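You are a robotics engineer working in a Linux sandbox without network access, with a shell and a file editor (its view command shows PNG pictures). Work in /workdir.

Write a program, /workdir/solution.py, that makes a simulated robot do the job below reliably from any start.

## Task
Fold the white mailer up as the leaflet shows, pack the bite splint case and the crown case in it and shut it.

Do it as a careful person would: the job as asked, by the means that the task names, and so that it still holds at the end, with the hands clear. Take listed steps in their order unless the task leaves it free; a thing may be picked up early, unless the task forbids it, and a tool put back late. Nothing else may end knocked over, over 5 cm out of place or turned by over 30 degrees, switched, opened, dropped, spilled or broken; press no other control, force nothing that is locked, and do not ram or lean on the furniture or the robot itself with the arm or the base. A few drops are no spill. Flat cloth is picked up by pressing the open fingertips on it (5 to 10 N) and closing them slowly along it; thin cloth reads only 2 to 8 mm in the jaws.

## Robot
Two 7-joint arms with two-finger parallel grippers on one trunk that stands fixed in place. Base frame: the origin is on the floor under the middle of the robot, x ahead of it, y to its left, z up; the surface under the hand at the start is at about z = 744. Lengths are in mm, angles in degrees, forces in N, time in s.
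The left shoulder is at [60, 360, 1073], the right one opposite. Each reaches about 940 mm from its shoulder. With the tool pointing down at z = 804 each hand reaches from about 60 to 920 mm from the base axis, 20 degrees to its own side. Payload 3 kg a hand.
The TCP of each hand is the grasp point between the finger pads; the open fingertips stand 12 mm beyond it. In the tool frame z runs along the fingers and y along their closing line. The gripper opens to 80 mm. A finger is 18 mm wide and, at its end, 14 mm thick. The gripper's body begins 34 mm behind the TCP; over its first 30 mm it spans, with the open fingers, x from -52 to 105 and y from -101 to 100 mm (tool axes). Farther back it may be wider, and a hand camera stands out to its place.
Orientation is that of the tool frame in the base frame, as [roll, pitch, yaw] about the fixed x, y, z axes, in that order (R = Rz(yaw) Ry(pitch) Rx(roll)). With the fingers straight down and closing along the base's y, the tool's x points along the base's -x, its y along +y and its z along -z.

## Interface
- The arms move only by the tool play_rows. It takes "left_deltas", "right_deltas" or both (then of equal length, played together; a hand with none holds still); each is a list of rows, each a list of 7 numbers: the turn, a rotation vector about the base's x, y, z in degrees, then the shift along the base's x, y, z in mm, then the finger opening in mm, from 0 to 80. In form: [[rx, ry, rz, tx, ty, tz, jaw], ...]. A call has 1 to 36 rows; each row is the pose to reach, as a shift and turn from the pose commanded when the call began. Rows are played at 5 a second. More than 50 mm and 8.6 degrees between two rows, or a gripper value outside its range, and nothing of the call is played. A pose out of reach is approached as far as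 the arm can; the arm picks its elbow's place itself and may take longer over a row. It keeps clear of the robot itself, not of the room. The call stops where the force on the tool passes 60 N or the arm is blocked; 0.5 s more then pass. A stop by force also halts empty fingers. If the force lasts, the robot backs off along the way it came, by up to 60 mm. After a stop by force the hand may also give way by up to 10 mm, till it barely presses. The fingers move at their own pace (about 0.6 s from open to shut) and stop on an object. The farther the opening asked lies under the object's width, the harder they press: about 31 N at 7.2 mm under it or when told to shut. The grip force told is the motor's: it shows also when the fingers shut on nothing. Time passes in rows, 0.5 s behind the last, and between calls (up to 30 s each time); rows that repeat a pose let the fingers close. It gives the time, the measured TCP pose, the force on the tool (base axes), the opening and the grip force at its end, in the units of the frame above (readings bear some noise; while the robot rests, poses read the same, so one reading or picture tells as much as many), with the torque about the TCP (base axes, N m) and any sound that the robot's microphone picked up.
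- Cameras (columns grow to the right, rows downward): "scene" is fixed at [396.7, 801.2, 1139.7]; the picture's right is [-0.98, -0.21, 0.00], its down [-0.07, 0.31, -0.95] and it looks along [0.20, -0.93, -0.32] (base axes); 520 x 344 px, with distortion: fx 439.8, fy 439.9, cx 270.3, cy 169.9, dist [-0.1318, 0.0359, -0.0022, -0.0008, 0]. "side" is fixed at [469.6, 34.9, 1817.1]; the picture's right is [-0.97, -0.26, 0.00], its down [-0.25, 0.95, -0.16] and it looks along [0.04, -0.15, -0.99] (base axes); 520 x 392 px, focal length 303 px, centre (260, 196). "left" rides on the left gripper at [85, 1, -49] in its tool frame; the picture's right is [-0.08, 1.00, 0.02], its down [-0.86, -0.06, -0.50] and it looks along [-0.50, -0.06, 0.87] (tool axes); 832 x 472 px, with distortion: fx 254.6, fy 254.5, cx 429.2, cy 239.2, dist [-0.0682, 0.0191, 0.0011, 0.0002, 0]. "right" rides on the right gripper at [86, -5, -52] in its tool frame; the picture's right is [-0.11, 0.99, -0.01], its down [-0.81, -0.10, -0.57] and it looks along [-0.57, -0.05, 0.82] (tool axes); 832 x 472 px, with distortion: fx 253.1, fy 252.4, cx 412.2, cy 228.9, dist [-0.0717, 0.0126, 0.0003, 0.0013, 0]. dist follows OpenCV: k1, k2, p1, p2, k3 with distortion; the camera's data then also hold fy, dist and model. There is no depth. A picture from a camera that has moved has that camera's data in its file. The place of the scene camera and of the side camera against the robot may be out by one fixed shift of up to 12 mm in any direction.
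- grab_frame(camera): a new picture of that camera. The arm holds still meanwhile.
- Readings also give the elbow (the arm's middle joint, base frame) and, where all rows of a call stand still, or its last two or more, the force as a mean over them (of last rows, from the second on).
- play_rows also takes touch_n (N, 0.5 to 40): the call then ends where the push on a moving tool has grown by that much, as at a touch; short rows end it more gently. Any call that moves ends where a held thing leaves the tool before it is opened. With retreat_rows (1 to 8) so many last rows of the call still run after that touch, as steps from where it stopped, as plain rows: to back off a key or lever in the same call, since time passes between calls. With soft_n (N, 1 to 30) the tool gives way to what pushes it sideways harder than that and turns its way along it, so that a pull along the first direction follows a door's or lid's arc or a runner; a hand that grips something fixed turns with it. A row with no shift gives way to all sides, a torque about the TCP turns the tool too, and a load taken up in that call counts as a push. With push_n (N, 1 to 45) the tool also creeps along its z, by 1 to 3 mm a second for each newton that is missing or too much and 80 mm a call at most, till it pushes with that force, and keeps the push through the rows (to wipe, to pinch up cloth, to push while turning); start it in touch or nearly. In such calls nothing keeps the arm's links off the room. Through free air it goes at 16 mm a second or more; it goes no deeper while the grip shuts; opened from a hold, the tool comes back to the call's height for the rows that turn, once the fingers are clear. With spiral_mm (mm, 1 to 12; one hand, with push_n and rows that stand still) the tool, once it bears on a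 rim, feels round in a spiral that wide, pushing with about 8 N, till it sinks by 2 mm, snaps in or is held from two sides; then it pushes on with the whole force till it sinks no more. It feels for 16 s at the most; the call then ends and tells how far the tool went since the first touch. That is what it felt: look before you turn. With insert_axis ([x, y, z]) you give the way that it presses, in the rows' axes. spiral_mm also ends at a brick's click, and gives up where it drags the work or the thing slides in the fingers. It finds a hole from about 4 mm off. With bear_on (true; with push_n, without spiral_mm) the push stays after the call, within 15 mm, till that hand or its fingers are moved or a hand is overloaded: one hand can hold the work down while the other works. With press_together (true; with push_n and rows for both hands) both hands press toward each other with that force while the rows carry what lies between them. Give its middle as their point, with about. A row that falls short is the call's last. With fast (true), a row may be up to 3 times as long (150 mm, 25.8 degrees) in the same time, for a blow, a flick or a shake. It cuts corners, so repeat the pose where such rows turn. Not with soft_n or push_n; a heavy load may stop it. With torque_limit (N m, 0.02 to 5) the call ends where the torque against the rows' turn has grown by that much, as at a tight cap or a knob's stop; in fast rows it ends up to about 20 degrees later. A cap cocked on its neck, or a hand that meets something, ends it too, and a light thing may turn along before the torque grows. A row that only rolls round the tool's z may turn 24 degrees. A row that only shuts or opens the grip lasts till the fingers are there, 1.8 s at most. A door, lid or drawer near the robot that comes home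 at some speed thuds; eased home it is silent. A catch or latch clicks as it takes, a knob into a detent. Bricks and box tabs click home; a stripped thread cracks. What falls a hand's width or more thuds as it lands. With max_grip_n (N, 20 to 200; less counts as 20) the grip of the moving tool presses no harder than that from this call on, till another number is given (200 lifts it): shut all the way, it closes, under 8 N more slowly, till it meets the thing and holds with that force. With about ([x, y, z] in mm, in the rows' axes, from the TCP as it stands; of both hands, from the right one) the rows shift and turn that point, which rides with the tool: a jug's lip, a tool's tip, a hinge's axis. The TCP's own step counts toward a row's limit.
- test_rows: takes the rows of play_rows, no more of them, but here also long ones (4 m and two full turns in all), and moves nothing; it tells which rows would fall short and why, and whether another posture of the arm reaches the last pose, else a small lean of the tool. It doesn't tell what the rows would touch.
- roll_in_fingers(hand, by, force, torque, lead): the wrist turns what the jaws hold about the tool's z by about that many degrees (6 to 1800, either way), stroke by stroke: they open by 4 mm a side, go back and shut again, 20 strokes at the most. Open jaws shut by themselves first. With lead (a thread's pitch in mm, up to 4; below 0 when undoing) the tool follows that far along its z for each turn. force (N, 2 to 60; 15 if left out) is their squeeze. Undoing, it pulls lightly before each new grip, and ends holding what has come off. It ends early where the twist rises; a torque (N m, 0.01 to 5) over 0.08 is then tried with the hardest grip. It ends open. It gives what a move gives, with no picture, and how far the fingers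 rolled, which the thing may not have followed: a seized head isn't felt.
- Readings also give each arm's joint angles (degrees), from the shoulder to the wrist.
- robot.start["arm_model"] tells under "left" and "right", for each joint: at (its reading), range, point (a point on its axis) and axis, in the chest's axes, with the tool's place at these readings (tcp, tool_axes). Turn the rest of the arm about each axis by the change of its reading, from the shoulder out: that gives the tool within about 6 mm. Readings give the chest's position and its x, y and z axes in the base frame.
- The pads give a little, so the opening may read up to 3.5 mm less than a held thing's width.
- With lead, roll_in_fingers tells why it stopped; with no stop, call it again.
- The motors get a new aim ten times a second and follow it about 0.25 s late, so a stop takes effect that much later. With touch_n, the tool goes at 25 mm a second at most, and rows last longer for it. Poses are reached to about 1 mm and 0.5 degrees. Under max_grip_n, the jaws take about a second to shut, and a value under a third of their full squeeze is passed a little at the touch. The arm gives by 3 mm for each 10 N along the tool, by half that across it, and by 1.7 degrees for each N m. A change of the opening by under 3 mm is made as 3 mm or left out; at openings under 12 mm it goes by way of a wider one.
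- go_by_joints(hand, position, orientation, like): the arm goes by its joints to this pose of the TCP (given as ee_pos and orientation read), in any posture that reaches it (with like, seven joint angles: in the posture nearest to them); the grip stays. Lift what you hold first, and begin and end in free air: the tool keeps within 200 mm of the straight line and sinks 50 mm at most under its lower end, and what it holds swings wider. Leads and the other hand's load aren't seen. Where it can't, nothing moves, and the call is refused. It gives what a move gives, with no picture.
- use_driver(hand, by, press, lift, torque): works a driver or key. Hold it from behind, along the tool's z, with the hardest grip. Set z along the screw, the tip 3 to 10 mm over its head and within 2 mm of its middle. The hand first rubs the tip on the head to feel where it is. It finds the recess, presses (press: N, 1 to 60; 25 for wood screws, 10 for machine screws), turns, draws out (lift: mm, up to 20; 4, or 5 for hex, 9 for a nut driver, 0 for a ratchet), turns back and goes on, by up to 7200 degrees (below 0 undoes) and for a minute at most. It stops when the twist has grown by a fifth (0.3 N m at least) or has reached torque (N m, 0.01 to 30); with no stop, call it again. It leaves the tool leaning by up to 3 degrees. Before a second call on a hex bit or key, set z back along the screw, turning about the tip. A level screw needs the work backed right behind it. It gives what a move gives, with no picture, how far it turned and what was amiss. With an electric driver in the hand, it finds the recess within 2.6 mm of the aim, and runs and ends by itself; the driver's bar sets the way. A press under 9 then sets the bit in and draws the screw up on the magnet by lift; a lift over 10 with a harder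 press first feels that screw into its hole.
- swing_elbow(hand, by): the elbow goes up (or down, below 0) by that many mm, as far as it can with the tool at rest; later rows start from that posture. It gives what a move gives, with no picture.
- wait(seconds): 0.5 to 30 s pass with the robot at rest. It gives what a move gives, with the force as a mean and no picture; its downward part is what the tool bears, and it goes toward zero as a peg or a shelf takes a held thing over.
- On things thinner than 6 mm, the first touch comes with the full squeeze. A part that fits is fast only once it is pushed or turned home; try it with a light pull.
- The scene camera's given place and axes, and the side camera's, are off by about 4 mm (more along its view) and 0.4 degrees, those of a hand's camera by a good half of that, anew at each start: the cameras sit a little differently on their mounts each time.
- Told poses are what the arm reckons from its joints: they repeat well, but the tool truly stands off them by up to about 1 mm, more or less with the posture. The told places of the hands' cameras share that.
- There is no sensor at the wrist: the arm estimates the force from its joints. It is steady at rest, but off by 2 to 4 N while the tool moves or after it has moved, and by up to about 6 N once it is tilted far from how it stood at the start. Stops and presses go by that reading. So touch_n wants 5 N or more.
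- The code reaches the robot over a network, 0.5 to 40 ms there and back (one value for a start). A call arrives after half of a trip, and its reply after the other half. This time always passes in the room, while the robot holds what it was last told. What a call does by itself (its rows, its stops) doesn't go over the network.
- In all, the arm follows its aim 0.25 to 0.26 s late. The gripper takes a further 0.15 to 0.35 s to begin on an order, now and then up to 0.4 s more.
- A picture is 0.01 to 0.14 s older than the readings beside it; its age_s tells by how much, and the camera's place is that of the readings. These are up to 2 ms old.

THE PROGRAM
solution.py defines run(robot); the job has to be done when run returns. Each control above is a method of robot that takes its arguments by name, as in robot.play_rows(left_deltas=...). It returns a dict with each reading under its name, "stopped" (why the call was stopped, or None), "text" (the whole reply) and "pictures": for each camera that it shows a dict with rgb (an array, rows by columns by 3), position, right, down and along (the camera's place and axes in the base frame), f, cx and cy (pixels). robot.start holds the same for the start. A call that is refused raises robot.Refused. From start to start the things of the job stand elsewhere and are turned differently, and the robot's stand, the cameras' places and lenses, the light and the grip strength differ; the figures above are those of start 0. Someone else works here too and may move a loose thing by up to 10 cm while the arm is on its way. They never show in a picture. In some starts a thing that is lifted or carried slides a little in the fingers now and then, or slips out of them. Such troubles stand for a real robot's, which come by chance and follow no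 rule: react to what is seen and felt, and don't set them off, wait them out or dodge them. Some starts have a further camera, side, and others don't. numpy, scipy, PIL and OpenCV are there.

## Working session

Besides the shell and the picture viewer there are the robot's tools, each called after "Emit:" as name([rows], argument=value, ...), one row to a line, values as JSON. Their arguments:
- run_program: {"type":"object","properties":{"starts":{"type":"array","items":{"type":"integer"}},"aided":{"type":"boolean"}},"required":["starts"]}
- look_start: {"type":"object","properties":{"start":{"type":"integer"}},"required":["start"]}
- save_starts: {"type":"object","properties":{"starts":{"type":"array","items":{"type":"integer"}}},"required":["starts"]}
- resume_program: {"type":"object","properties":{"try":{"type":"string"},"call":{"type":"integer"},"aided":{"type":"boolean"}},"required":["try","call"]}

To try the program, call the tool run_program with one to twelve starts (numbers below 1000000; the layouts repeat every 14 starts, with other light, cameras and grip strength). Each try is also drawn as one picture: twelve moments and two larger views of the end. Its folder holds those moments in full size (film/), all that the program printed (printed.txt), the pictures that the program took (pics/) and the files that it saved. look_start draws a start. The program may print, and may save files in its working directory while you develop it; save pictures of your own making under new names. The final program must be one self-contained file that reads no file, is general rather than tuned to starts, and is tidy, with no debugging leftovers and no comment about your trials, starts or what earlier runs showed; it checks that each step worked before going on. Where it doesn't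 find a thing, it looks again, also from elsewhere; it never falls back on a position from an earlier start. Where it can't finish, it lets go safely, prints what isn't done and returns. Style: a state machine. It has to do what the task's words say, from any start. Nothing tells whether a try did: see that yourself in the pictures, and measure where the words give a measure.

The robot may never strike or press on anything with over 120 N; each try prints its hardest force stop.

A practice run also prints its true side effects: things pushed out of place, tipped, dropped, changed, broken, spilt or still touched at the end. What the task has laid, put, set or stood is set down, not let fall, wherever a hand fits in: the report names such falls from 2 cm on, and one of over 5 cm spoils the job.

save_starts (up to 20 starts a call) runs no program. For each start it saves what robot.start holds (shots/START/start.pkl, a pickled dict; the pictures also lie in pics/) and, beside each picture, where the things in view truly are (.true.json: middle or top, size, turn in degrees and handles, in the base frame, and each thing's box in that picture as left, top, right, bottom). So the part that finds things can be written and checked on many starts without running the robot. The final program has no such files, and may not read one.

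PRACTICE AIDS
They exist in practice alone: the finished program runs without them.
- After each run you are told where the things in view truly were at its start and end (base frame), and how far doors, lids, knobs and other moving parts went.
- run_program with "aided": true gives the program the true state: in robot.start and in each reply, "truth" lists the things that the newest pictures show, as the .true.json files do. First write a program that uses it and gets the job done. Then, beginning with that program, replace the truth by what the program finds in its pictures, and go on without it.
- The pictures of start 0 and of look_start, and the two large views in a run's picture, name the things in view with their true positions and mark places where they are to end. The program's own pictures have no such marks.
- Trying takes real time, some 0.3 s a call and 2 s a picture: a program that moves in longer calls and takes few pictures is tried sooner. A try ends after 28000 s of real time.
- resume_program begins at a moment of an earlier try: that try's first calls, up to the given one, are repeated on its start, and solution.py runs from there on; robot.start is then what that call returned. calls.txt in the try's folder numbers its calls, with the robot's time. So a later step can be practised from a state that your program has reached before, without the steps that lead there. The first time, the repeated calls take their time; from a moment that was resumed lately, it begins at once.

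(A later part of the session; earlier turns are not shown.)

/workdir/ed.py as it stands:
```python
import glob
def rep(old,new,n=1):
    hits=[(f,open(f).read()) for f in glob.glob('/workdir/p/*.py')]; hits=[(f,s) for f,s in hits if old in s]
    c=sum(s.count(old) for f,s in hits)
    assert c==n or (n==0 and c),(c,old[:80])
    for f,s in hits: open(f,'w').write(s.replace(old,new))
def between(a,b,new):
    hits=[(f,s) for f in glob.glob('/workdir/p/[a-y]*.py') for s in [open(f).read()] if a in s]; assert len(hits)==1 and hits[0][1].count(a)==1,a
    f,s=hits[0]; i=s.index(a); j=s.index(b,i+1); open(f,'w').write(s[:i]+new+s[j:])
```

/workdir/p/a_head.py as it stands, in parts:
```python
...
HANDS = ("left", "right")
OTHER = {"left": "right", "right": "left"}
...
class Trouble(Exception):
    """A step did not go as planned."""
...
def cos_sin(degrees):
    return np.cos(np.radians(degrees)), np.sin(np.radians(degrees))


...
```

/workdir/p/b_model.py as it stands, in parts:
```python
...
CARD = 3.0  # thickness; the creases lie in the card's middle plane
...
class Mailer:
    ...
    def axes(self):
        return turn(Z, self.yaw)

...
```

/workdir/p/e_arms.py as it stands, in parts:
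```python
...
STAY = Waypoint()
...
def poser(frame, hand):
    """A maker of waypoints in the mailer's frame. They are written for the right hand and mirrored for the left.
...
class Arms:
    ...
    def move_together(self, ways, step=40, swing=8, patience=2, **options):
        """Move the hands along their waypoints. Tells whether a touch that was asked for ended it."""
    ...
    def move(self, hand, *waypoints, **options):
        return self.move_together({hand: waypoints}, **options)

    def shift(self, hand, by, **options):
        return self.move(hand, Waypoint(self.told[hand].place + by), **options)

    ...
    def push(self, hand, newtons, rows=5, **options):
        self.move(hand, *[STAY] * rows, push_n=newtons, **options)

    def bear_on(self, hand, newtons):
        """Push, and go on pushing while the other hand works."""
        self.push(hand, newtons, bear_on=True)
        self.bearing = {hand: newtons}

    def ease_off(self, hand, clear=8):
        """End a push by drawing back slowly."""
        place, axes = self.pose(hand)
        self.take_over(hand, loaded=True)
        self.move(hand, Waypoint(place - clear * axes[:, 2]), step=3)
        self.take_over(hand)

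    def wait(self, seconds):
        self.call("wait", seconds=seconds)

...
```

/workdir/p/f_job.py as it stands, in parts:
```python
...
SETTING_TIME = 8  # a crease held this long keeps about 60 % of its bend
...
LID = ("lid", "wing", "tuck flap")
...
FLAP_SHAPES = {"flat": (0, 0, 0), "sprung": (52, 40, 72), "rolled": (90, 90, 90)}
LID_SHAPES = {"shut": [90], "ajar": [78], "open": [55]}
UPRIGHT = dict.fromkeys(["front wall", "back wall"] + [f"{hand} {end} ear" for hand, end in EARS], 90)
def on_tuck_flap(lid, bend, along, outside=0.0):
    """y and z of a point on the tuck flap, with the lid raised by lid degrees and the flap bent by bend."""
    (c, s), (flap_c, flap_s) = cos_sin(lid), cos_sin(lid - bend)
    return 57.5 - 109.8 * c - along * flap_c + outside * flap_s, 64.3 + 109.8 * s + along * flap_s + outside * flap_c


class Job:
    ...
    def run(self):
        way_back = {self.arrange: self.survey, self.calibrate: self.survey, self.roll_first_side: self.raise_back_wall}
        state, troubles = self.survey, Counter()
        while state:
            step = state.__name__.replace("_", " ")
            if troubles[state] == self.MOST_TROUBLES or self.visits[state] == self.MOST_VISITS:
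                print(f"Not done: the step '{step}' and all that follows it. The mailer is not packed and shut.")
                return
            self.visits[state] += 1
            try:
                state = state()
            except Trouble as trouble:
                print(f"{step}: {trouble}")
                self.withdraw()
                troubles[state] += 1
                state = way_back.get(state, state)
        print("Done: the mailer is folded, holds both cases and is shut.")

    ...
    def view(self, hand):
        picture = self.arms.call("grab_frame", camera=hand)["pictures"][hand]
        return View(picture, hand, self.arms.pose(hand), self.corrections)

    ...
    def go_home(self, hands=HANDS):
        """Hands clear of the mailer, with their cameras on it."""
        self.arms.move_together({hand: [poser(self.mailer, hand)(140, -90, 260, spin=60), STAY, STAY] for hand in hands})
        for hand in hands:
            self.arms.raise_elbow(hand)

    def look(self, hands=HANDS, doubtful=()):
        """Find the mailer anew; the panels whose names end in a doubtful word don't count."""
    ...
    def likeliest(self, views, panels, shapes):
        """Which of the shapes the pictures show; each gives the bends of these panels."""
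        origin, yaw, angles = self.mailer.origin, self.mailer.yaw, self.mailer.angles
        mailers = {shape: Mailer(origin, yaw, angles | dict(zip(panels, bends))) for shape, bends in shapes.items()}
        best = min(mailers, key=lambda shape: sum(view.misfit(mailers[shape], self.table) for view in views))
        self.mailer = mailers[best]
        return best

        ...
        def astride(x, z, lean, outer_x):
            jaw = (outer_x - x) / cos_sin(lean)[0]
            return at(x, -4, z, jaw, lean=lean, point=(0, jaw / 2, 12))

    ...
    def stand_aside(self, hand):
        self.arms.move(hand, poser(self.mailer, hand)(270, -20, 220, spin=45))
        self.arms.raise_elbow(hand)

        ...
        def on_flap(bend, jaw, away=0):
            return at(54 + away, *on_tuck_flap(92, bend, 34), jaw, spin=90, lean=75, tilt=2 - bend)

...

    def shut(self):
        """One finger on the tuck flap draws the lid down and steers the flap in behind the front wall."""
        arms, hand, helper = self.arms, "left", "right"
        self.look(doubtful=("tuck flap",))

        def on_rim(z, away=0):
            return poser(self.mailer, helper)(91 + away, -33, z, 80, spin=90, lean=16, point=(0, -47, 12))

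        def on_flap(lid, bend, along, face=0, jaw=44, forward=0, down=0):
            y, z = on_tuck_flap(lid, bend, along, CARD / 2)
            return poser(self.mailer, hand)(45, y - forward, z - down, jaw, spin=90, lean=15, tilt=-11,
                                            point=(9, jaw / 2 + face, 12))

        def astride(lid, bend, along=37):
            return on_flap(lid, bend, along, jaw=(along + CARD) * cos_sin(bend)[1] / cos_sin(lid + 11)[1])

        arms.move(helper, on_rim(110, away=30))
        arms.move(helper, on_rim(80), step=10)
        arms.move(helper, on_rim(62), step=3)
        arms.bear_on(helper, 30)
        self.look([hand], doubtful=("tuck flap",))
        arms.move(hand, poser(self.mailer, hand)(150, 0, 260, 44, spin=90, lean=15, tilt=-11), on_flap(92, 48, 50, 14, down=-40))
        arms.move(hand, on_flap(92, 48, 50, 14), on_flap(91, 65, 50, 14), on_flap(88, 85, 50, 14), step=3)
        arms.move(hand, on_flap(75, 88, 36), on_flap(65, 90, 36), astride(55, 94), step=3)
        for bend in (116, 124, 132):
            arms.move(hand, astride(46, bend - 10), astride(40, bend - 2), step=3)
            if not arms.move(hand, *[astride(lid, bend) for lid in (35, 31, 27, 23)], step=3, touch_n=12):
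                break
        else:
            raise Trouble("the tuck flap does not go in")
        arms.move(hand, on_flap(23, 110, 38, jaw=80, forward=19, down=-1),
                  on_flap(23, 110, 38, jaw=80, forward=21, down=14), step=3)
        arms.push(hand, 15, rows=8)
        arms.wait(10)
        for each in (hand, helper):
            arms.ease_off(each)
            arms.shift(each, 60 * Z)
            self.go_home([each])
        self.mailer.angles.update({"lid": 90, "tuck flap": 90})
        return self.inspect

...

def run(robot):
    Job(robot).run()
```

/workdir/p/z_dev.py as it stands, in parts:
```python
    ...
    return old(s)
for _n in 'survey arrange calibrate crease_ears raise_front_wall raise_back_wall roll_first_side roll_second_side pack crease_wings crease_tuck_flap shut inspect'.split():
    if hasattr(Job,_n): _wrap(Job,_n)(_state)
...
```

```bash
cd /workdir && ./ts 436 470 $(ls runs | tail -1) | cut -c1-170
```

```text
436 shut:1319 |r 88.7,-78.3,62.8 F 6,-11,30 w79.0 | tuck=47 Rw=96 @-1.7,1.8,-0.3 y-0.2
look 438 moved -0.3,1.3 0.1 L 890 @-1.4,0.5,-0.3 y-0.3 tuck=47 Rw=96
439 shut:1321 |l -35.9,61.2,259.2 F -3,0,2 w43.9 |r 88.7,-79.3,62.8 F 4,-10,30 w79.2 | tuck=47 Lw=95 Rw=96 @-1.4,0.5,-0.3 y-0.3
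440 shut:1322 |l -36.4,38.4,188.3 F -1,1,4 w43.9 |r 88.7,-79.2,62.8 F 5,-9,29 w79.2 | lid=5 tuck=80 Lw=95 Rw=96 @-1.4,0.5,-0.3 y-0.3
441 shut:1323 |l -36.8,-14.1,140.0 F -5,-2,4 w43.9 |r 88.5,-79.3,62.7 F 5,-8,29 w79.2 | lid=35 tuck=92 Lw=95 Rw=96 @-1.4,0.5,-0.3 y-0.3
442 shut:1325 |l -36.5,-16.0,107.9 F -4,0,4 w46.8 |r 88.1,-78.9,62.7 F 5,-7,29 w79.4 | lid=47 tuck=113 Lw=95 Rw=96 @-1.4,1.5,-0.3 y-0.3
443 shut:1326 |l -36.4,-11.3,80.8 F -1,-1,4 w63.1 |r 87.9,-78.6,62.9 F 5,-7,29 w79.4 | lid=61 tuck=118 Lw=95 Rw=96 @-1.4,1.5,-0.3 y-0.3
444 shut:1330 |l -37.1,-29.2,66.2 F -3,-0,6 w79.4 |r 87.7,-78.6,62.7 F 6,-8,32 w79.2 | lid=81 tuck=98 Lw=95 Rw=96 @-1.4,1.5,-0.3 y-0.3
445 shut:1332 |l -34.6,-26.7,57.5 F -7,-3,12 w79.4 |r 87.7,-78.6,62.7 F 5,-7,30 w79.4 | lid=92 tuck=88 Lw=95 @-1.4,1.5,-0.3 y-0.3
446 shut:1333 |l -34.5,-26.4,57.4 F -7,-3,12 w79.4 |r 87.7,-78.4,62.7 F 5,-6,30 w79.4 | lid=92 tuck=88 Lw=95 @-1.4,1.5,-0.3 y-0.3
447 shut:1335 |l -36.9,-29.0,64.8 F -2,1,0 w79.7 |r 87.7,-78.3,62.7 F 5,-7,30 w79.4 | lid=92 tuck=88 Lw=95 @-1.4,1.5,-0.3 y-0.3
448 shut:1336 |l -36.6,-29.6,124.7 F -3,1,1 w79.7 |r 87.7,-78.3,62.7 F 5,-7,30 w79.4 | lid=92 tuck=88 Lw=95 Rw=96 @-1.4,1.5,-0.3 y-0.3
450 shut:1335 |r 91.7,-83.2,66.9 F 0,0,1 w79.7 | lid=92 tuck=88 Lw=95 Rw=96 @1.6,1.6,-0.3 y-2.3
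451 shut:1336 |r 91.9,-83.2,127.0 F -0,1,1 w79.7 | lid=92 tuck=88 Lw=95 Rw=96 @1.6,1.6,-0.3 y-2.3
== inspect call 452 t1005
453 inspect:1343 |l -140.1,-89.7,259.2 F -2,-1,-2 w79.7 |r 140.9,-90.0,260.9 F 1,-1,1 w79.7 | lid=92 Lw=95 Rw=96 @1.6,1.6,-0.3 y-2.3
look 456 moved 2.3,0.5 -1.6 L 1805 @-0.7,1.0,-0.3 y-0.7 lid=92 Lw=95 Rw=96
457 inspect:1345 |l -149.3,-50.9,189.9 F -3,1,1 w79.7 |r 149.9,-49.8,189.9 F 0,1,1 w79.7 | Lw=95 Rw=96 @-0.7,1.0,-0.3 y-0.7
shape lid shut [338, 1503, 2869] Lw=95 Rw=96
Done: the mailer is folded, holds both cases and is shut.
END t1018 Lw=95 Rw=96 bite  -35,2,13 y0 crown 27,-1,12 y0
```

```bash
cd /workdir && cat > /tmp/e.py <<'EOF'
from ed import *
rep('''        def astride(lid, bend, along=37):
            return on_flap(lid, bend, along, jaw=(along + CARD) * cos_sin(bend)[1] / cos_sin(lid + 11)[1])

''','')
between('''        def on_flap(lid, bend, along, face=0''','''        arms.move(helper, on_rim(110''','''        def on_flap(lid, bend, along=37, face=0, forward=0, down=0):
            y, z = on_tuck_flap(lid, bend, along, CARD / 2)
            jaw = np.interp(lid, [31, 40, 50], [54, 47, 44])  # the other finger just meets the lid
            return poser(self.mailer, hand)(45, y - forward, z - down, jaw, spin=90, lean=15, tilt=-11,
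                                            point=(9, jaw / 2 + face, 12))

''')
between('''        arms.move(hand, on_flap(75, 88, 36)''','''        arms.wait(10)''','''        arms.move(hand, on_flap(75, 88), on_flap(65, 90), on_flap(55, 94), step=3)
        for bend in (115, 123, 131):
            arms.move(hand, on_flap(46, bend - 10), on_flap(40, bend - 2), step=2)
            if not arms.move(hand, *[on_flap(lid, bend) for lid in (35, 31, 27, 23)], STAY, step=2, touch_n=12):
                break
        else:
            raise Trouble("the tuck flap does not go in")
        arms.move(hand, on_flap(23, 110, forward=19, down=-1), on_flap(23, 110, forward=21, down=12), step=3)
        arms.push(hand, 12, rows=8)
''')
EOF
PYTHONPATH=. python /tmp/e.py && ./mk resume=055_start6:427; grep "== shut" runs/05[45]*/log.txt
```

```text
runs/054_start0/log.txt:== shut call 411 t912
runs/054_start1/log.txt:== shut call 485 t1086
runs/054_start2/log.txt:== shut call 411 t900
runs/054_start4/log.txt:== shut call 448 t989
runs/054_start4/log.txt:== shut call 478 t1053
runs/055_start1/log.txt:== shut call 442 t1011
runs/055_start6/log.txt:== shut call 427 t947
runs/055_start6/log.txt:== shut call 455 t998
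runs/055_start7/log.txt:== shut call 421 t952
```

Emit:
resume_program(try="055_start6", call=427, aided=true)

```text
start 6: the program ran to its end; ended at 1018 s after 32 calls; force stops 0; side effects: none; picture: runs/057_start6/film.png
truly, at the start (base frame, mm): white mailer middle [555.0, -98.0, 736.0], turned -128.0 degrees; bite splint case middle [805.0, 145.0, 745.0], turned 122.0 degrees; white mailer inside top [559.0, -101.0, 738.0], turned -128.0 degrees; crown case middle [419.0, -453.0, 744.0], turned -146.0 degrees; white mailer right inner wall middle [439.0, -247.0, 736.0], turned to 0.0 degrees (shut 90.0, open 0.0); white mailer right wall top middle [460.0, -220.0, 736.0], turned to 0.0 degrees (shut 90.0, open 0.0); white mailer right back ear middle [556.0, -238.0, 736.0], turned to 0.0 degrees (shut 90.0, open 0.0); white mailer right outer wall middle [481.0, -192.0, 736.0], turned to -0.0 degrees (shut 90.0, open 0.0); white mailer right lid wing middle [631.0, -285.0, 736.0], turned to 0.0 degrees (shut 90.0, open 0.0); white mailer right front ear middle [419.0, -131.0, 736.0], turned to -0.0 degrees (shut 90.0, open 0.0); white mailer back wall middle [625.0, -153.0, 736.0], turned to -0.0 degrees (shut 90.0, open 0.0); white mailer lid middle [693.0, -206.0, 736.0], turned to -0.0 degrees (shut 90.0, open 0.0); white mailer front wall middle [487.0, -44.0, 736.0], turned to 0.0 degrees (shut 90.0, open 0.0); white mailer tuck flap middle [758.0, -257.0, 736.0], turned to -0.0 degrees (shut 90.0, open 0.0); white mailer left back ear middle [692.0, -65.0, 736.0], turned to 0.0 degrees (shut 90.0, open 0.0); white mailer left lid wing middle [755.0, -127.0, 736.0], turned to 0.0 degrees (shut 90.0, open 0.0)
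truly, at the end (base frame, mm): white mailer middle [563.0, -32.0, 736.0], turned -91.0 degrees; bite splint case middle [564.0, 1.0, 748.0], turned 179.0 degrees; white mailer inside top [567.0, -32.0, 738.0], turned -91.0 degrees; crown case middle [560.0, -60.0, 747.0], turned -91.0 degrees; white mailer right wall top middle [561.0, -117.0, 799.0], turned to 89.0 degrees (shut 90.0, open 0.0); white mailer left wall top middle [565.0, 53.0, 799.0], turned to 89.1 degrees (shut 90.0, open 0.0); white mailer right outer wall middle [561.0, -120.0, 768.0], turned to 89.6 degrees (shut 90.0, open 0.0); white mailer left outer wall middle [565.0, 57.0, 768.0], turned to 89.6 degrees (shut 90.0, open 0.0); white mailer right lid wing middle [562.0, -107.0, 774.0], turned to 95.5 degrees (shut 90.0, open 0.0); white mailer left lid wing middle [566.0, 43.0, 774.0], turned to 95.1 degrees (shut 90.0, open 0.0); white mailer right inner wall middle [561.0, -113.0, 768.0], turned to 90.3 degrees (shut 90.0, open 0.0); white mailer left inner wall middle [565.0, 50.0, 768.0], turned to 90.3 degrees (shut 90.0, open 0.0); white mailer lid middle [563.0, -32.0, 797.0], turned to 91.5 degrees (shut 90.0, open 0.0); white mailer front wall middle [506.0, -30.0, 767.0], turned to 89.4 degrees (shut 90.0, open 0.0); white mailer tuck flap middle [509.0, -30.0, 767.0], turned to 88.1 degrees (shut 90.0, open 0.0); white mailer back wall middle [619.0, -33.0, 768.0], turned to 90.9 degrees (shut 90.0, open 0.0)
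truly, parts that move: white mailer right inner wall turns from 90 (shut) to 0 (open) degrees: 0 at the start, 0 to 90.3 on the way, 90.3 at the end; white mailer right wall top turns from 90 (shut) to 0 (open) degrees: 0 at the start, 0 to 89 on the way, 89 at the end; white mailer right back ear turns from 90 (shut) to 0 (open) degrees: 0 at the start, 0 to 89.5 on the way, 89.5 at the end; white mailer right outer wall turns from 90 (shut) to 0 (open) degrees: -0 at the start, -0 to 90.4 on the way, 89.6 at the end; white mailer right lid wing turns from 90 (shut) to 0 (open) degrees: 0 at the start, 0 to 95.5 on the way, 95.5 at the end; white mailer right front ear turns from 90 (shut) to 0 (open) degrees: -0 at the start, -0 to -0 on the way, -0 at the end; white mailer back wall turns from 90 (shut) to 0 (open) degrees: -0 at the start, -0 to 91.2 on the way, 90.9 at the end; white mailer lid turns from 90 (shut) to 0 (open) degrees: -0 at the start, -0.1 to 91.5 on the way, 91.5 at the end
```

```bash
cd /workdir && ./ts 440 450 $(ls runs | tail -1) | cut -c1-170; tail -2 runs/$(ls runs | tail -1)/log.txt
```

```text
440 shut:1320 |l -36.5,39.0,188.1 F -4,1,5 w43.9 |r 89.6,-79.1,62.6 F 5,-6,30 w79.2 | lid=5 tuck=80 Lw=95 Rw=96 @-0.6,1.0,-0.3 y-0.6
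441 shut:1321 |l -36.8,-14.0,139.3 F -3,-1,4 w43.9 |r 89.6,-78.9,62.6 F 4,-5,30 w79.2 | lid=36 tuck=92 Lw=95 Rw=96 @-0.6,2.0,-0.3 y-0.6
442 shut:1323 |l -36.5,-16.7,107.8 F -3,-3,4 w47.5 |r 89.5,-78.8,62.6 F 4,-5,30 w79.2 | lid=48 tuck=112 Lw=95 Rw=96 @-0.6,2.0,-0.3 y-0.6
443 shut:1324 |l -36.2,-17.3,80.6 F -2,-4,7 w54.2 |r 89.5,-78.7,62.6 F 4,-4,29 w79.4 | lid=69 tuck=115 Lw=95 Rw=96 @-0.6,2.0,-0.3 y-0.6
444 shut:1328 |l -36.4,-41.0,66.7 F -3,2,5 w54.0 |r 89.4,-78.6,62.6 F 4,-5,30 w79.2 | lid=86 tuck=94 Lw=95 Rw=96 @-0.6,2.0,-0.3 y0.4
445 shut:1329 |l -33.8,-38.6,59.3 F -5,-4,11 w53.5 |r 89.4,-78.6,62.6 F 4,-4,29 w79.4 | lid=92 tuck=88 Lw=95 Rw=96 @-0.6,2.0,-0.3 y0.4
446 shut:1330 |l -33.7,-38.4,59.2 F -5,-3,10 w53.8 |r 89.4,-77.9,62.5 F 4,-3,29 w79.4 | lid=92 tuck=88 Lw=95 Rw=96 @-0.6,2.0,-0.3 y0.4
447 shut:1332 |l -36.7,-41.5,66.2 F -1,3,0 w54.0 |r 89.4,-77.8,62.5 F 4,-4,29 w79.4 | lid=92 tuck=88 Lw=95 Rw=96 @-0.6,2.0,-0.3 y0.4
448 shut:1333 |l -37.2,-41.3,126.6 F -1,-0,-1 w54.0 |r 89.4,-77.8,62.5 F 4,-4,30 w79.4 | lid=92 tuck=88 Lw=95 Rw=96 @-0.6,2.0,-0.3 y0.4
450 shut:1332 |r 93.1,-83.0,67.7 F -0,-0,0 w79.7 | lid=92 tuck=88 Lw=95 Rw=96 @0.4,1.0,-0.3 y-0.6
Done: the mailer is folded, holds both cases and is shut.
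END t1018 lid=92 tuck=88 Lw=95 Rw=96 bite  -34,1,13 y0 crown 27,-1,12 y0
```

```bash
cd /workdir && ./ts 455 480 054_start4 | cut -c1-200; cat p/c_vision.py
```

```text
455 shut:1305 |r 90.4,-80.4,80.2 F 1,-1,1 w80.0 | tuck=48 Rw=96 Lt=88 Rt=86 Ri=93 @-0.4,-0.1,-1.0 y-0.3
456 shut:1306 |r 90.7,-79.5,64.6 F -1,-2,6 w80.0 | tuck=48 Rw=96 Lt=88 Rt=86 Ri=93 @-0.4,-0.1,-1.0 y-0.3
457 shut:1307 |r 88.7,-78.3,62.8 F 7,-8,28 w78.6 | tuck=48 Rw=96 Lt=88 Rt=86 Ri=93 @-1.4,-0.1,-1.0 y-0.3
look 459 moved -0.5,0.7 0.1 L 865 @-0.9,-0.8,-1.0 y-0.4 tuck=48 Rw=96 Lt=88 Rt=86 Ri=93
460 shut:1309 |l -26.4,71.0,260.1 F -2,-1,1 w62.6 |r 88.9,-79.1,62.7 F 7,-8,28 w78.8 | tuck=48 Lw=96 Rw=96 Rt=86 Ri=93 @-0.9,-0.8,-1.0 y-0.4
461 shut:1310 |l -27.5,48.5,189.0 F 1,-2,5 w62.6 |r 88.8,-78.9,62.6 F 7,-9,30 w78.6 | lid=5 tuck=80 Lw=96 Rw=96 Lt=88 Rt=86 Ri=93 @-0.9,-0.8,-1.0 y-0.4
462 shut:1311 |l -27.1,-4.0,141.3 F -0,-2,5 w62.8 |r 88.7,-78.8,62.6 F 6,-8,29 w78.8 | lid=36 tuck=93 Lw=96 Rw=96 Lt=88 Li=92 Rt=86 Ri=93 @-0.9,0.2,-1.0 y
463 shut:1313 |l -27.4,-7.9,108.1 F 0,-4,5 w63.0 |r 87.7,-78.0,62.7 F 5,-7,29 w79.0 | lid=49 tuck=114 Lw=96 Rw=96 Lt=88 Li=92 Rt=86 Ri=93 @-0.9,1.2,-1.0 y
464 shut:1314 |l -27.0,-11.7,81.0 F -1,-3,9 w63.4 |r 87.4,-77.7,62.6 F 4,-7,30 w79.0 | lid=64 tuck=113 Lw=96 Rw=96 Lt=88 Li=92 Rt=86 @-0.8,2.2,-1.0 y-1.4
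465 shut:1318 |l -27.8,-28.4,66.1 F -1,-0,5 w80.0 |r 87.3,-77.6,62.6 F 4,-8,30 w79.0 | lid=81 tuck=98 Lw=96 Rw=96 Lt=88 Li=92 Rt=86 @-1.8,2.2,-1.0 y-0.4
466 shut:1320 |l -25.1,-26.6,57.3 F -4,-6,13 w79.2 |r 87.3,-77.6,62.6 F 4,-7,30 w79.0 | lid=92 tuck=88 Lw=96 Rw=96 Lt=88 Li=92 Rt=86 @-1.8,2.2,-1.0 y-0.4
467 shut:1321 |l -25.0,-26.2,57.2 F -4,-5,12 w79.6 |r 87.3,-77.4,62.6 F 4,-6,30 w79.2 | lid=92 tuck=88 Lw=96 Rw=96 Lt=88 Li=92 Rt=86 @-1.8,2.2,-1.0 y-0.4
NOTE 468 shut:1323 stopped in row 2 (left hand): the arm was blocked (hand on something outside)
468 shut:1323 |l -25.3,-26.0,57.5 F -1,0,4 w80.0 |r 87.3,-77.3,62.6 F 4,-7,30 w79.0 | lid=92 tuck=88 Lw=96 Rw=96 Lt=88 Li=92 Rt=86 @-1.8,2.2,-1.0 y-0.4
NOTE 469 shut:1323 stopped in row 2 (left hand): the arm was blocked (hand on something outside)
469 shut:1323 |l -25.0,-26.8,57.6 F -1,-1,1 w80.0 |r 87.3,-77.3,62.6 F 4,-7,30 w79.2 | lid=92 tuck=88 Lw=96 Rw=96 Lt=88 Li=92 Rt=86 @-1.8,2.2,-1.0 y-0.4
NOTE 470 shut:1323 stopped in row 3 (left hand): the arm was blocked (arm near the other arm)
470 shut:1323 |l -24.5,-25.7,60.1 F -0,-1,2 w80.0 |r 87.3,-77.3,62.6 F 4,-7,31 w79.0 | lid=92 tuck=88 Lw=96 Rw=96 Lt=88 Li=92 Rt=86 @-1.8,2.2,-1.0 y-0.4
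shut: stopped in row 3 (left hand): the arm was blocked (arm near the other arm)
471 withdraw:795 |l -24.4,-25.7,60.2 F -0,-1,2 w80.0 |r 87.3,-77.3,62.6 F 4,-7,30 w79.0 | lid=92 tuck=88 Lw=96 Rw=96 Lt=88 Li=92 Rt=86 @-1.8,2.2,-1.0 y-0.
472 withdraw:797 |l -24.5,-25.7,60.2 F -0,-1,2 w80.0 |r 87.2,-77.3,62.6 F 4,-7,30 w79.0 | lid=92 tuck=88 Lw=96 Rw=96 Lt=88 Li=92 Rt=86 @-1.8,2.2,-1.0 y-0.
473 withdraw:798 |l -47.0,-43.8,145.1 F 0,-1,-0 w80.0 |r 87.2,-77.2,62.5 F 4,-7,30 w79.0 | lid=92 tuck=88 Lw=96 Rw=96 Lt=88 Rt=86 Ri=93 @-1.8,2.2,-1.0 y-0
474 withdraw:799 |l -47.9,-43.8,273.0 F 1,0,0 w80.0 |r 87.2,-77.2,62.6 F 4,-7,30 w79.0 | lid=92 tuck=88 Lw=96 Rw=96 Rt=86 Ri=93 @-1.8,2.2,-1.0 y-0.4
475 withdraw:795 |r 88.5,-79.6,63.9 F 2,0,10 w80.0 | lid=92 tuck=88 Lw=96 Rw=96 Rt=86 Ri=93 @-0.8,2.2,-0.0 y-1.4
476 withdraw:797 |r 88.5,-79.6,63.9 F 2,-0,10 w80.0 | lid=92 tuck=88 Lw=96 Rw=96 Rt=86 Ri=93 @-0.8,2.2,-0.0 y-1.4
477 withdraw:798 |r 114.3,-85.3,145.1 F 1,-1,0 w80.0 | lid=92 tuck=88 Lw=96 Rw=96 Lt=88 Rt=86 Ri=93 @1.1,0.1,-1.0 y-2.4
478 withdraw:799 |r 115.0,-84.4,272.2 F 0,1,-1 w80.0 | lid=92 tuck=88 Lw=96 Rw=96 Lt=88 Li=92 Rt=86 @1.1,0.1,-1.0 y-2.4
== shut call 478 t1053
look 481 moved 1.7,0.4 -2.6 L 1485 @-0.6,-0.3,-1.0 y0.2 lid=92 Lw=96 Rw=96 Lt=88 Li=92 Rt=86 Ri=93
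# ---------------------------------------------------------------- seeing

TABLE_ABOUT = 744
LENS_SPREAD = np.array([2.5, 2.5, 2.5, 0.25, 0.25, 0.25, 0.5])  # shift, turn, edge blur in pixels


class View:
    """One picture of a hand camera. Colours are judged against the wood and greys in it."""

    def __init__(self, picture, hand, tool_pose, corrections):
        self.hand, self.corrections = hand, corrections
        self.place = np.array(picture["position"], float)
        self.axes = np.array([picture[k] for k in ("right", "down", "along")], float)
        self.focal = np.array([picture["f"], picture.get("fy", picture["f"])], float)
        self.centre = np.array([picture["cx"], picture["cy"]], float)
        self.distortion = np.array(picture.get("dist", np.zeros(5)), float)
        tcp, tool_axes = tool_pose
        self.finger_side = np.cross(tcp + tool_axes @ [11, 0, 15] - self.place, tool_axes[:, 1])

        red, green, blue = cv2.split(np.log(cv2.GaussianBlur(np.float32(picture["rgb"]), (0, 0), 0.7) + 6))
        self.light, warmth = np.exp(green) + np.exp(blue), red - blue
        grey, wood = np.percentile(warmth, [10, 90])
        wood = max(wood, grey + 0.5)
        for _ in range(4):
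            warm = warmth > (grey + wood) / 2
            if warm.any():
                grey, wood = np.median(warmth[~warm]), np.median(warmth[warm])
        self.warmth = (warmth - grey) / np.float32(wood - grey)  # 0 on card, 1 on wood
        self.wood = np.clip(self.warmth * 2.5 - 0.6, 0, 1)
        redness = red - green + 0.3 * warmth
        self.colours = {"bite splint case": redness - np.median(redness[warm]) > 0.22,
                        "crown case": warmth - grey < -0.3}

    def project(self, points, correction=None):
        correction = self.corrections[self.hand] if correction is None else correction
        seen = ((points - self.place) @ self.axes.T - correction[:3]) @ turn(correction[3:6], 1)
        x, y = (seen[..., k] / np.maximum(seen[..., 2], 1) for k in (0, 1))
        k1, k2, p1, p2, k3 = self.distortion
        r2 = np.minimum(x * x + y * y, 9)
        radial = 1 + r2 * (k1 + r2 * (k2 + r2 * k3)) + 2 * (p1 * y + p2 * x)
        return np.stack([x * radial + p2 * r2, y * radial + p1 * r2], axis=-1) * self.focal + self.centre

    def on_level(self, pixels, z):
        """The points at height z that these pixels show."""
        correction = self.corrections[self.hand]
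        ideal = cv2.undistortPoints(((pixels - self.centre) / self.focal).reshape(-1, 1, 2),
                                    np.eye(3), self.distortion).reshape(-1, 2)
        rays = np.column_stack([ideal, np.ones(len(ideal))]) @ turn(correction[3:6], -1) @ self.axes
        place = self.place + correction[:3] @ self.axes
        return place + rays * (z - place[2]) / np.minimum(rays[:, 2:], -0.05)

    @staticmethod
    def read(image, pixels):
        """The image's values at these pixels; nan outside it."""
        return ndimage.map_coordinates(image, [pixels[..., 1], pixels[..., 0]], order=1, cval=np.nan)

    def cover(self, mailer, panels):
        """An image that is 1 where these panels show."""
        image = np.zeros(self.wood.shape, np.float32)
        for panel in panels:
            corners = np.vstack([mailer.folded(panel, PANELS[panel][3], z) for z in (0, CARD)])
            pixels = self.project(mailer.to_base(corners)).clip(-1e4, 1e4)
            cv2.fillConvexPoly(image, cv2.convexHull(np.int32(pixels.round())), 1)
        return image

    def misfit(self, mailer, table):
        """How much of the table on both sides of the mailer shows, or is hidden, against expectation."""
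        points = mailer.to_base(grid(np.arange(-330, 331, 3), np.arange(-60, 91, 3), 0))
        hidden = self.read(self.cover(mailer, PANELS), self.project(points))
        return np.nansum(np.abs(hidden - (self.read(self.warmth, self.project(points)) < 0.65)) * (table.margin(points) > 5))

    def wood_at(self, points):
        """1 where the table's wood shows at a point, 0 where it doesn't, nan where out of sight."""
        wood = self.read(self.wood, self.project(points))
        return np.where((points - self.place) @ self.finger_side > 0, np.nan, wood)


def outline_score(views, inner, outer):
    """Wood should show just outside the card's edges, and never inside them."""
    return sum(np.nansum(view.wood_at(outer) - 2 * view.wood_at(inner), axis=-1) for view in views)


def search(mailer, views, panels, shifts, turns, band):
    """The best of all poses that these shifts and turns give."""
    inner, outer = (mailer.rims(panels, 3 * band + 8, out) for out in (-band, band))
    shifts, best = shifts.reshape(-1, 1, 3), (-np.inf, None)
    for angle in turns:
        trial = Mailer(mailer.origin, wrap(mailer.yaw + angle), mailer.angles)
        scores = outline_score(views, trial.to_base(inner) + shifts, trial.to_base(outer) + shifts)
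        if scores.max() > best[0]:
            trial.origin += shifts[scores.argmax(), 0]
            best = scores.max(), trial
    return best[1]


def match_edges(mailer, view, panels, reach):
    """Pair points of the mailer's outline with the card-to-wood edges within reach of them.

    Gives the points, the edges' pixels, their outward directions and the pixels per mm.
    """
    def pixels(**shift):
        return view.project(mailer.to_base(mailer.rims(panels, 5, **shift)))

    middle = pixels()
    way = unit(pixels(along=1) - middle)
    out = np.column_stack([way[:, 1], -way[:, 0]])
    out *= np.sign(np.sum((pixels(out=1) - middle) * out, axis=1, keepdims=True))
    top_shows = np.sum((pixels(z=CARD) - middle) * out, axis=1, keepdims=True) > 0
    points = np.where(top_shows, mailer.rims(panels, 5, z=CARD), mailer.rims(panels, 5, z=0))
    sight = mailer.to_base(points) - view.place
    edge, scale = view.project(mailer.to_base(points)), view.focal[0] / np.maximum(sight @ view.axes[2], 1)

    free = (view.read(view.cover(mailer, PANELS), edge + out * (2 + 3 * scale[:, None])) < 0.1) & (sight @ view.finger_side < 0)
    steps = np.arange(-reach, reach + 0.1, 0.5) * scale[:, None]

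    def profile(image, shift):
        return view.read(image, edge[:, None] + out[:, None] * (steps + shift)[..., None])

    # Upright card takes on some of the wood's colour, so the edge is placed by brightness.
    card, wood = np.minimum(profile(view.warmth, -3), profile(view.warmth, -1.5)), profile(view.warmth, 3)
    drop = np.nan_to_num(profile(view.light, -1) - profile(view.light, 1))
    edges = (drop == ndimage.maximum_filter1d(drop, 3, mode="constant", cval=np.inf)) & (drop > 0.1 * profile(view.light, 1))
    edges &= (wood > np.maximum(0.55, card + 0.2)) & (np.abs(card - 0.2) < 0.5)
    rows = np.flatnonzero(free & edges.any(axis=1))
    nearest = np.where(edges, np.abs(steps), np.inf)[rows].argmin(axis=1)
    return points[rows], edge[rows] + out[rows] * steps[rows, nearest, None], out[rows], scale[rows]


def refine(mailer, views, panels, height=False, lenses=False):
    """Fit the pose to the edges; if asked, also the table's height or the cameras' mounting errors.

    Gives the fitted mailer and the length of outline that agrees with it.
    """
    corrections = views[0].corrections
    free = np.array([True, True, height, True] + [lenses] * 14)

    def unpack(values):
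        state = np.concatenate([mailer.origin, [mailer.yaw], *(corrections[hand] for hand in HANDS)])
        state[free] += values
        return Mailer(state[:3], state[3], mailer.angles), dict(zip(HANDS, state[4:].reshape(2, 7)))

    def misses(values):
        trial, lens = unpack(values)
        gaps = [(np.sum((view.project(trial.to_base(points), lens[view.hand]) - edge) * out, axis=1)
                 + lens[view.hand][6]) / scale for view, (points, edge, out, scale) in zip(views, matches)]
        return np.concatenate([0.01 * values, *(lens[hand] / LENS_SPREAD for hand in HANDS), *gaps])

    for reach in (10, 6, 3, 3):
        matches = [match_edges(mailer, view, panels, reach) for view in views]
        fit = least_squares(misses, np.zeros(free.sum()), loss="soft_l1", f_scale=reach / 4, diff_step=1e-3)
        mailer, lens = unpack(fit.x)
        corrections.update(lens)
    return mailer, 5 * np.sum(np.abs(fit.fun[free.sum() + 14:]) < 1.5)


def find_blank(views):
    """The flat blank, wherever it lies on the table, with the table's height."""
    mailer = Mailer([0, 0, TABLE_ABOUT], 0)
    anywhere = grid(np.arange(420, 900, 14), np.arange(-500, 501, 14), 0)
    mailer = search(mailer, views, PANELS, anywhere, range(0, 360, 8), band=14)
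    nearby = grid(np.arange(-15, 16, 5), np.arange(-15, 16, 5), 0)
    mailer = search(mailer, views, PANELS, np.array([nearby + z * Z for z in range(-24, 25, 8)]),
                    range(-6, 7, 2), band=6)
    mailer, agreeing = refine(mailer, views, PANELS, height=True)
    if agreeing < 700:
        raise Trouble("the flat mailer is not to be seen")
    return mailer


def crease_angle(mailer, views, panel, candidates):
    """The bend of a panel's crease that agrees best with the pictures."""
    carried = [panel]
    for name, (parent, *_) in PANELS.items():
        if parent in carried:
            carried.append(name)
    inner, outer = (np.array([mailer.to_base(mailer.bent(panel, angle).rims(carried, 4, out)) for angle in candidates])
                    for out in (-4, 4))
    scores, others = 0, [name for name in PANELS if name not in carried]
    for view in views:
        clear = view.read(view.cover(mailer, others), view.project((inner + outer) / 2)) < 0.5
        scores += np.nansum(clear * (view.wood_at(outer) - 2 * view.wood_at(inner)), axis=-1)
    return float(np.median(np.array(candidates)[scores > scores.max() - 1]))


Case = namedtuple("Case", "place yaw length width")
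CASE_SIZES = {"bite splint case": (78, 54, 20.5), "crown case": (50, 50, 18)}


def find_case(name, views, table):
    """The patch of the case's colour on the table that has most nearly the case's size, or None."""
    length, width, height = CASE_SIZES[name]
    found = []
    for view in views:
        patches = cv2.morphologyEx(np.uint8(view.colours[name]), cv2.MORPH_OPEN, np.ones((3, 3), np.uint8))
        patches = cv2.morphologyEx(patches, cv2.MORPH_CLOSE, np.ones((15, 15), np.uint8))
        for contour in cv2.findContours(patches, cv2.RETR_EXTERNAL, cv2.CHAIN_APPROX_SIMPLE)[0]:
            if cv2.contourArea(contour) < 100:
                continue
            outline = cv2.convexHull(contour)[:, 0]
            # A block's footprint is what its outline covers both at its foot and at its top.
            area, footprint = cv2.intersectConvexConvex(*(
                cv2.convexHull(np.float32(view.on_level(outline, table.height + z)[:, :2])) for z in (0, height)))
            if area < 500:
                continue
            middle, sides, yaw = cv2.minAreaRect(footprint)
            case = Case(np.array([*middle, table.height]), yaw + 90 * (sides[0] < sides[1]), max(sides), min(sides))
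            misfit = np.abs(np.log([case.length / length, case.width / width])).sum()
            if misfit < 0.6 and table.margin(case.place) > -10:
                found.append((misfit + np.linalg.norm(case.place - view.place) / 1000, case))
    return min(found, key=lambda item: item[0])[1] if found else None


class Table:
    """The table's outline and height, and what stands on it besides the things of the job."""

    CELL = 8

    def __init__(self, views, mailer):
        self.height = mailer.origin[2]
        self.cells = grid(np.arange(280, 1120, self.CELL), np.arange(-800, 801, self.CELL), self.height)
        seen = np.array([view.wood_at(self.cells) for view in views])
        self.bare = np.sign((seen > 0.5).sum(axis=0) - 1.1 * (seen < 0.5).sum(axis=0))
        self.bare[outside_by(self.cells, mailer.to_base(BLANK)) < 10] = 0
        self.outline = max((self.rectangle(yaw) for yaw in range(-35, 36)), key=lambda fit: fit[0])[1]
        self.distances = None

    def rectangle(self, yaw):
        """The rectangle so turned that holds the most wood and the least else; its far side is out of reach."""
        within = self.cells[..., 0] < 950
        x, y, _ = (self.cells[within] @ turn(Z, yaw)).T
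        xs, ys = np.arange(0, 1400, 4), np.arange(-1200, 1200, 4)
        beyond = np.histogram2d(x, y, (xs, ys), weights=self.bare[within])[0][::-1].cumsum(axis=0)[::-1].cumsum(axis=1)
        gain = beyond - np.minimum.accumulate(beyond, axis=1) + 0.01 * xs[:-1, None]
        near, left = np.unravel_index(gain.argmax(), gain.shape)
        right = left - beyond[near, left::-1].argmin()
        return gain.max(), np.array(list(product((xs[near], xs[-1]), ys[[left + 1, right + 1]], (0,)))) @ turn(Z, -yaw)

    def note_obstacles(self, cases):
        taken = (self.bare < 0) & (self.margin(self.cells) > 20)
        for case in cases:
            taken &= np.linalg.norm(self.cells - case.place, axis=-1) > case.length / 2 + 25
        self.distances = ndimage.distance_transform_edt(~ndimage.binary_opening(taken, np.ones((3, 3)))) * self.CELL

    def margin(self, points):
        """How far inside the table's edge the points lie."""
        return -outside_by(points, self.outline)

    def room(self, points):
        """How far the points lie from the nearest obstacle."""
        index = np.moveaxis((points - self.cells[0, 0])[..., :2] / self.CELL, -1, 0)
        return ndimage.map_coordinates(self.distances, index, order=1, mode="nearest")
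```

```bash
cd /workdir && cat > /tmp/e.py <<'EOF'
from ed import *
between('''    def shut(self):''','''def run(robot):''','''    def hold_rim(self, hand):
        """Hold the box down by the outer edge of a side wall, where the lid gets past the finger."""
        def on_rim(z, away=0):
            return poser(self.mailer, hand)(91 + away, -33, z, 80, spin=90, lean=16, point=(0, -47, 12))

        self.look(doubtful=LID)
        self.arms.move(hand, on_rim(110, away=30))
        self.arms.move(hand, on_rim(80), step=10)
        self.arms.move(hand, on_rim(62), step=3)
        self.arms.bear_on(hand, 30)
        self.look([OTHER[hand]], doubtful=LID)

    def let_box_go(self):
        for hand in HANDS:
            self.arms.ease_off(hand)
            self.arms.shift(hand, -60 * self.arms.told[hand].axes[:, 2])
            self.go_home([hand])

    def shut(self):
        """A finger on the tuck flap and one on the lid bring it down and steer the flap in behind the front wall."""
        arms, hand = self.arms, "left"

        def on_flap(lid, bend, along=37, face=0, forward=0, down=0):
            y, z = on_tuck_flap(lid, bend, along, CARD / 2)
            jaw = np.interp(lid, [31, 40, 50], [54, 47, 44])
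            return poser(self.mailer, hand)(48, y - forward, z - down, jaw, spin=90, lean=15, tilt=-11,
                                            point=(9, jaw / 2 + face, 12))

        self.hold_rim(OTHER[hand])
        arms.move(hand, poser(self.mailer, hand)(150, 0, 260, 44, spin=90, lean=15, tilt=-11),
                  on_flap(92, 48, 50, 14, down=-40))
        if not self.mailer.angles.get("lid"):
            arms.move(hand, on_flap(92, 48, 50, 14), on_flap(91, 65, 50, 14), on_flap(88, 85, 50, 14), step=3)
            arms.move(hand, on_flap(75, 88), on_flap(65, 90), on_flap(55, 94), step=3)
            for bend in (115, 123, 131):
                arms.move(hand, on_flap(46, bend - 10), on_flap(40, bend - 2), step=2)
                if not arms.move(hand, *[on_flap(lid, bend) for lid in (35, 31, 27, 23)], STAY, step=2, touch_n=12):
                    break
            else:
                raise Trouble("the tuck flap does not go in")
        arms.move(hand, on_flap(23, 110, forward=19, down=-1), on_flap(23, 110, forward=21, down=12), step=3)
        arms.push(hand, 12, rows=8)
        arms.wait(10)
        self.let_box_go()
        self.mailer.angles.update({"lid": 90, "tuck flap": 90})
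        return self.inspect

    def inspect(self):
        """See that the lid stays shut by itself."""
        self.arms.wait(SETTING_TIME)
        self.look(doubtful=LID)
        self.arms.move_together({hand: [poser(self.mailer, hand)(150, -50, 190, spin=90, lean=25), STAY, STAY]
                                 for hand in HANDS})
        shape = self.likeliest([self.view(hand) for hand in HANDS], ["lid", "tuck flap"], LID_SHAPES)
        return {"shut": None, "ajar": self.shut}.get(shape, self.reopen)

    def reopen(self):
        """The tuck flap has missed its place: reach under it and bend the lid back until it stays upright."""
        arms, hand = self.arms, "left"

        def under_flap(angle, away=0):
            c, s = cos_sin(angle)
            return poser(self.mailer, hand)(54 + away, 57.5 - 125 * c, 64.3 + 110 * s, 0, spin=90, lean=55)

        self.hold_rim(OTHER[hand])
        self.stand_aside(hand)
        arms.move(hand, under_flap(20, away=90))
        arms.move(hand, under_flap(7, away=50), *[under_flap(angle) for angle in range(7, 108, 10)], step=4)
        arms.wait(SETTING_TIME)
        arms.move(hand, under_flap(90), under_flap(70), under_flap(60, away=60), step=4)
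        self.let_box_go()
        self.mailer.angles.update({"lid": 0, "tuck flap": 47})
        return self.shut


''')
rep('''LID_SHAPES = {"shut": [90], "ajar": [78], "open": [55]}''','''LID_SHAPES = {"shut": (90, 90), "ajar": (78, 100), "sprung": (55, 55), "open": (20, 60)}''')
rep('shut inspect','shut inspect reopen')
rep('''way_back = {self.arrange: self.survey, self.calibrate: self.survey, self.roll_first_side: self.raise_back_wall}''','''way_back = {self.arrange: self.survey, self.calibrate: self.survey,
                    self.roll_first_side: self.raise_back_wall, self.shut: self.inspect}''')
EOF
PYTHONPATH=. python /tmp/e.py && ./mk resume=055_start6:478
```

```text
(no output)
```

Emit:
resume_program(try="055_start6", call=478, aided=true)

```text
start 6: the program ran to its end; ended at 1649 s after 256 calls; force stops 0; side effects: none; picture: runs/058_start6/film.png
truly, at the start (base frame, mm): white mailer middle [555.0, -98.0, 736.0], turned -128.0 degrees; bite splint case middle [805.0, 145.0, 745.0], turned 122.0 degrees; white mailer inside top [559.0, -101.0, 738.0], turned -128.0 degrees; crown case middle [419.0, -453.0, 744.0], turned -146.0 degrees; white mailer right inner wall middle [439.0, -247.0, 736.0], turned to 0.0 degrees (shut 90.0, open 0.0); white mailer right wall top middle [460.0, -220.0, 736.0], turned to 0.0 degrees (shut 90.0, open 0.0); white mailer right back ear middle [556.0, -238.0, 736.0], turned to 0.0 degrees (shut 90.0, open 0.0); white mailer right outer wall middle [481.0, -192.0, 736.0], turned to -0.0 degrees (shut 90.0, open 0.0); white mailer right lid wing middle [631.0, -285.0, 736.0], turned to 0.0 degrees (shut 90.0, open 0.0); white mailer right front ear middle [419.0, -131.0, 736.0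], turned to -0.0 degrees (shut 90.0, open 0.0); white mailer back wall middle [625.0, -153.0, 736.0], turned to -0.0 degrees (shut 90.0, open 0.0); white mailer lid middle [693.0, -206.0, 736.0], turned to -0.0 degrees (shut 90.0, open 0.0); white mailer front wall middle [487.0, -44.0, 736.0], turned to 0.0 degrees (shut 90.0, open 0.0); white mailer tuck flap middle [758.0, -257.0, 736.0], turned to -0.0 degrees (shut 90.0, open 0.0); white mailer left back ear middle [692.0, -65.0, 736.0], turned to 0.0 degrees (shut 90.0, open 0.0); white mailer left lid wing middle [755.0, -127.0, 736.0], turned to 0.0 degrees (shut 90.0, open 0.0)
truly, at the end (base frame, mm): white mailer middle [779.0, 48.0, 736.0], turned -86.0 degrees; bite splint case middle [782.0, 46.0, 748.0], turned -174.0 degrees; white mailer inside top [783.0, 48.0, 738.0], turned -86.0 degrees; crown case middle [782.0, -7.0, 747.0], turned -84.0 degrees; white mailer tuck flap middle [735.0, 45.0, 879.0], turned to 50.2 degrees (shut 90.0, open 0.0); white mailer left lid wing middle [776.0, 126.0, 825.0], turned to 87.7 degrees (shut 90.0, open 0.0); white mailer right lid wing middle [787.0, -27.0, 825.0], turned to 95.3 degrees (shut 90.0, open 0.0); white mailer left wall top middle [773.0, 133.0, 799.0], turned to 88.3 degrees (shut 90.0, open 0.0); white mailer right wall top middle [786.0, -37.0, 799.0], turned to 88.0 degrees (shut 90.0, open 0.0); white mailer lid middle [799.0, 49.0, 840.0], turned to 42.2 degrees (shut 90.0, open 0.0); white mailer left outer wall middle [773.0, 136.0, 768.0], turned to 89.6 degrees (shut 90.0, open 0.0); white mailer left inner wall middle [774.0, 129.0, 768.0], turned to 91.1 degrees (shut 90.0, open 0.0); white mailer right outer wall middle [786.0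, -40.0, 768.0], turned to 89.6 degrees (shut 90.0, open 0.0); white mailer right inner wall middle [785.0, -33.0, 768.0], turned to 91.4 degrees (shut 90.0, open 0.0); white mailer front wall middle [723.0, 44.0, 767.0], turned to 90.2 degrees (shut 90.0, open 0.0); white mailer back wall middle [836.0, 52.0, 768.0], turned to 89.8 degrees (shut 90.0, open 0.0)
truly, parts that move: white mailer right inner wall turns from 90 (shut) to 0 (open) degrees: 0 at the start, 0 to 91.4 on the way, 91.4 at the end; white mailer right wall top turns from 90 (shut) to 0 (open) degrees: 0 at the start, 0 to 89.2 on the way, 88 at the end; white mailer right back ear turns from 90 (shut) to 0 (open) degrees: 0 at the start, 0 to 91 on the way, 89.5 at the end; white mailer right outer wall turns from 90 (shut) to 0 (open) degrees: -0 at the start, -0 to 90.5 on the way, 89.6 at the end; white mailer right lid wing turns from 90 (shut) to 0 (open) degrees: 0 at the start, 0 to 108.1 on the way, 95.3 at the end; white mailer right front ear turns from 90 (shut) to 0 (open) degrees: -0 at the start, -0 to 89.5 on the way, 89.5 at the end; white mailer back wall turns from 90 (shut) to 0 (open) degrees: -0 at the start, -0 to 91.2 on the way, 89.8 at the end; white mailer lid turns from 90 (shut) to 0 (open) degrees: -0 at the start, -0.1 to 86.7 on the way, 42.2 at the end
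```

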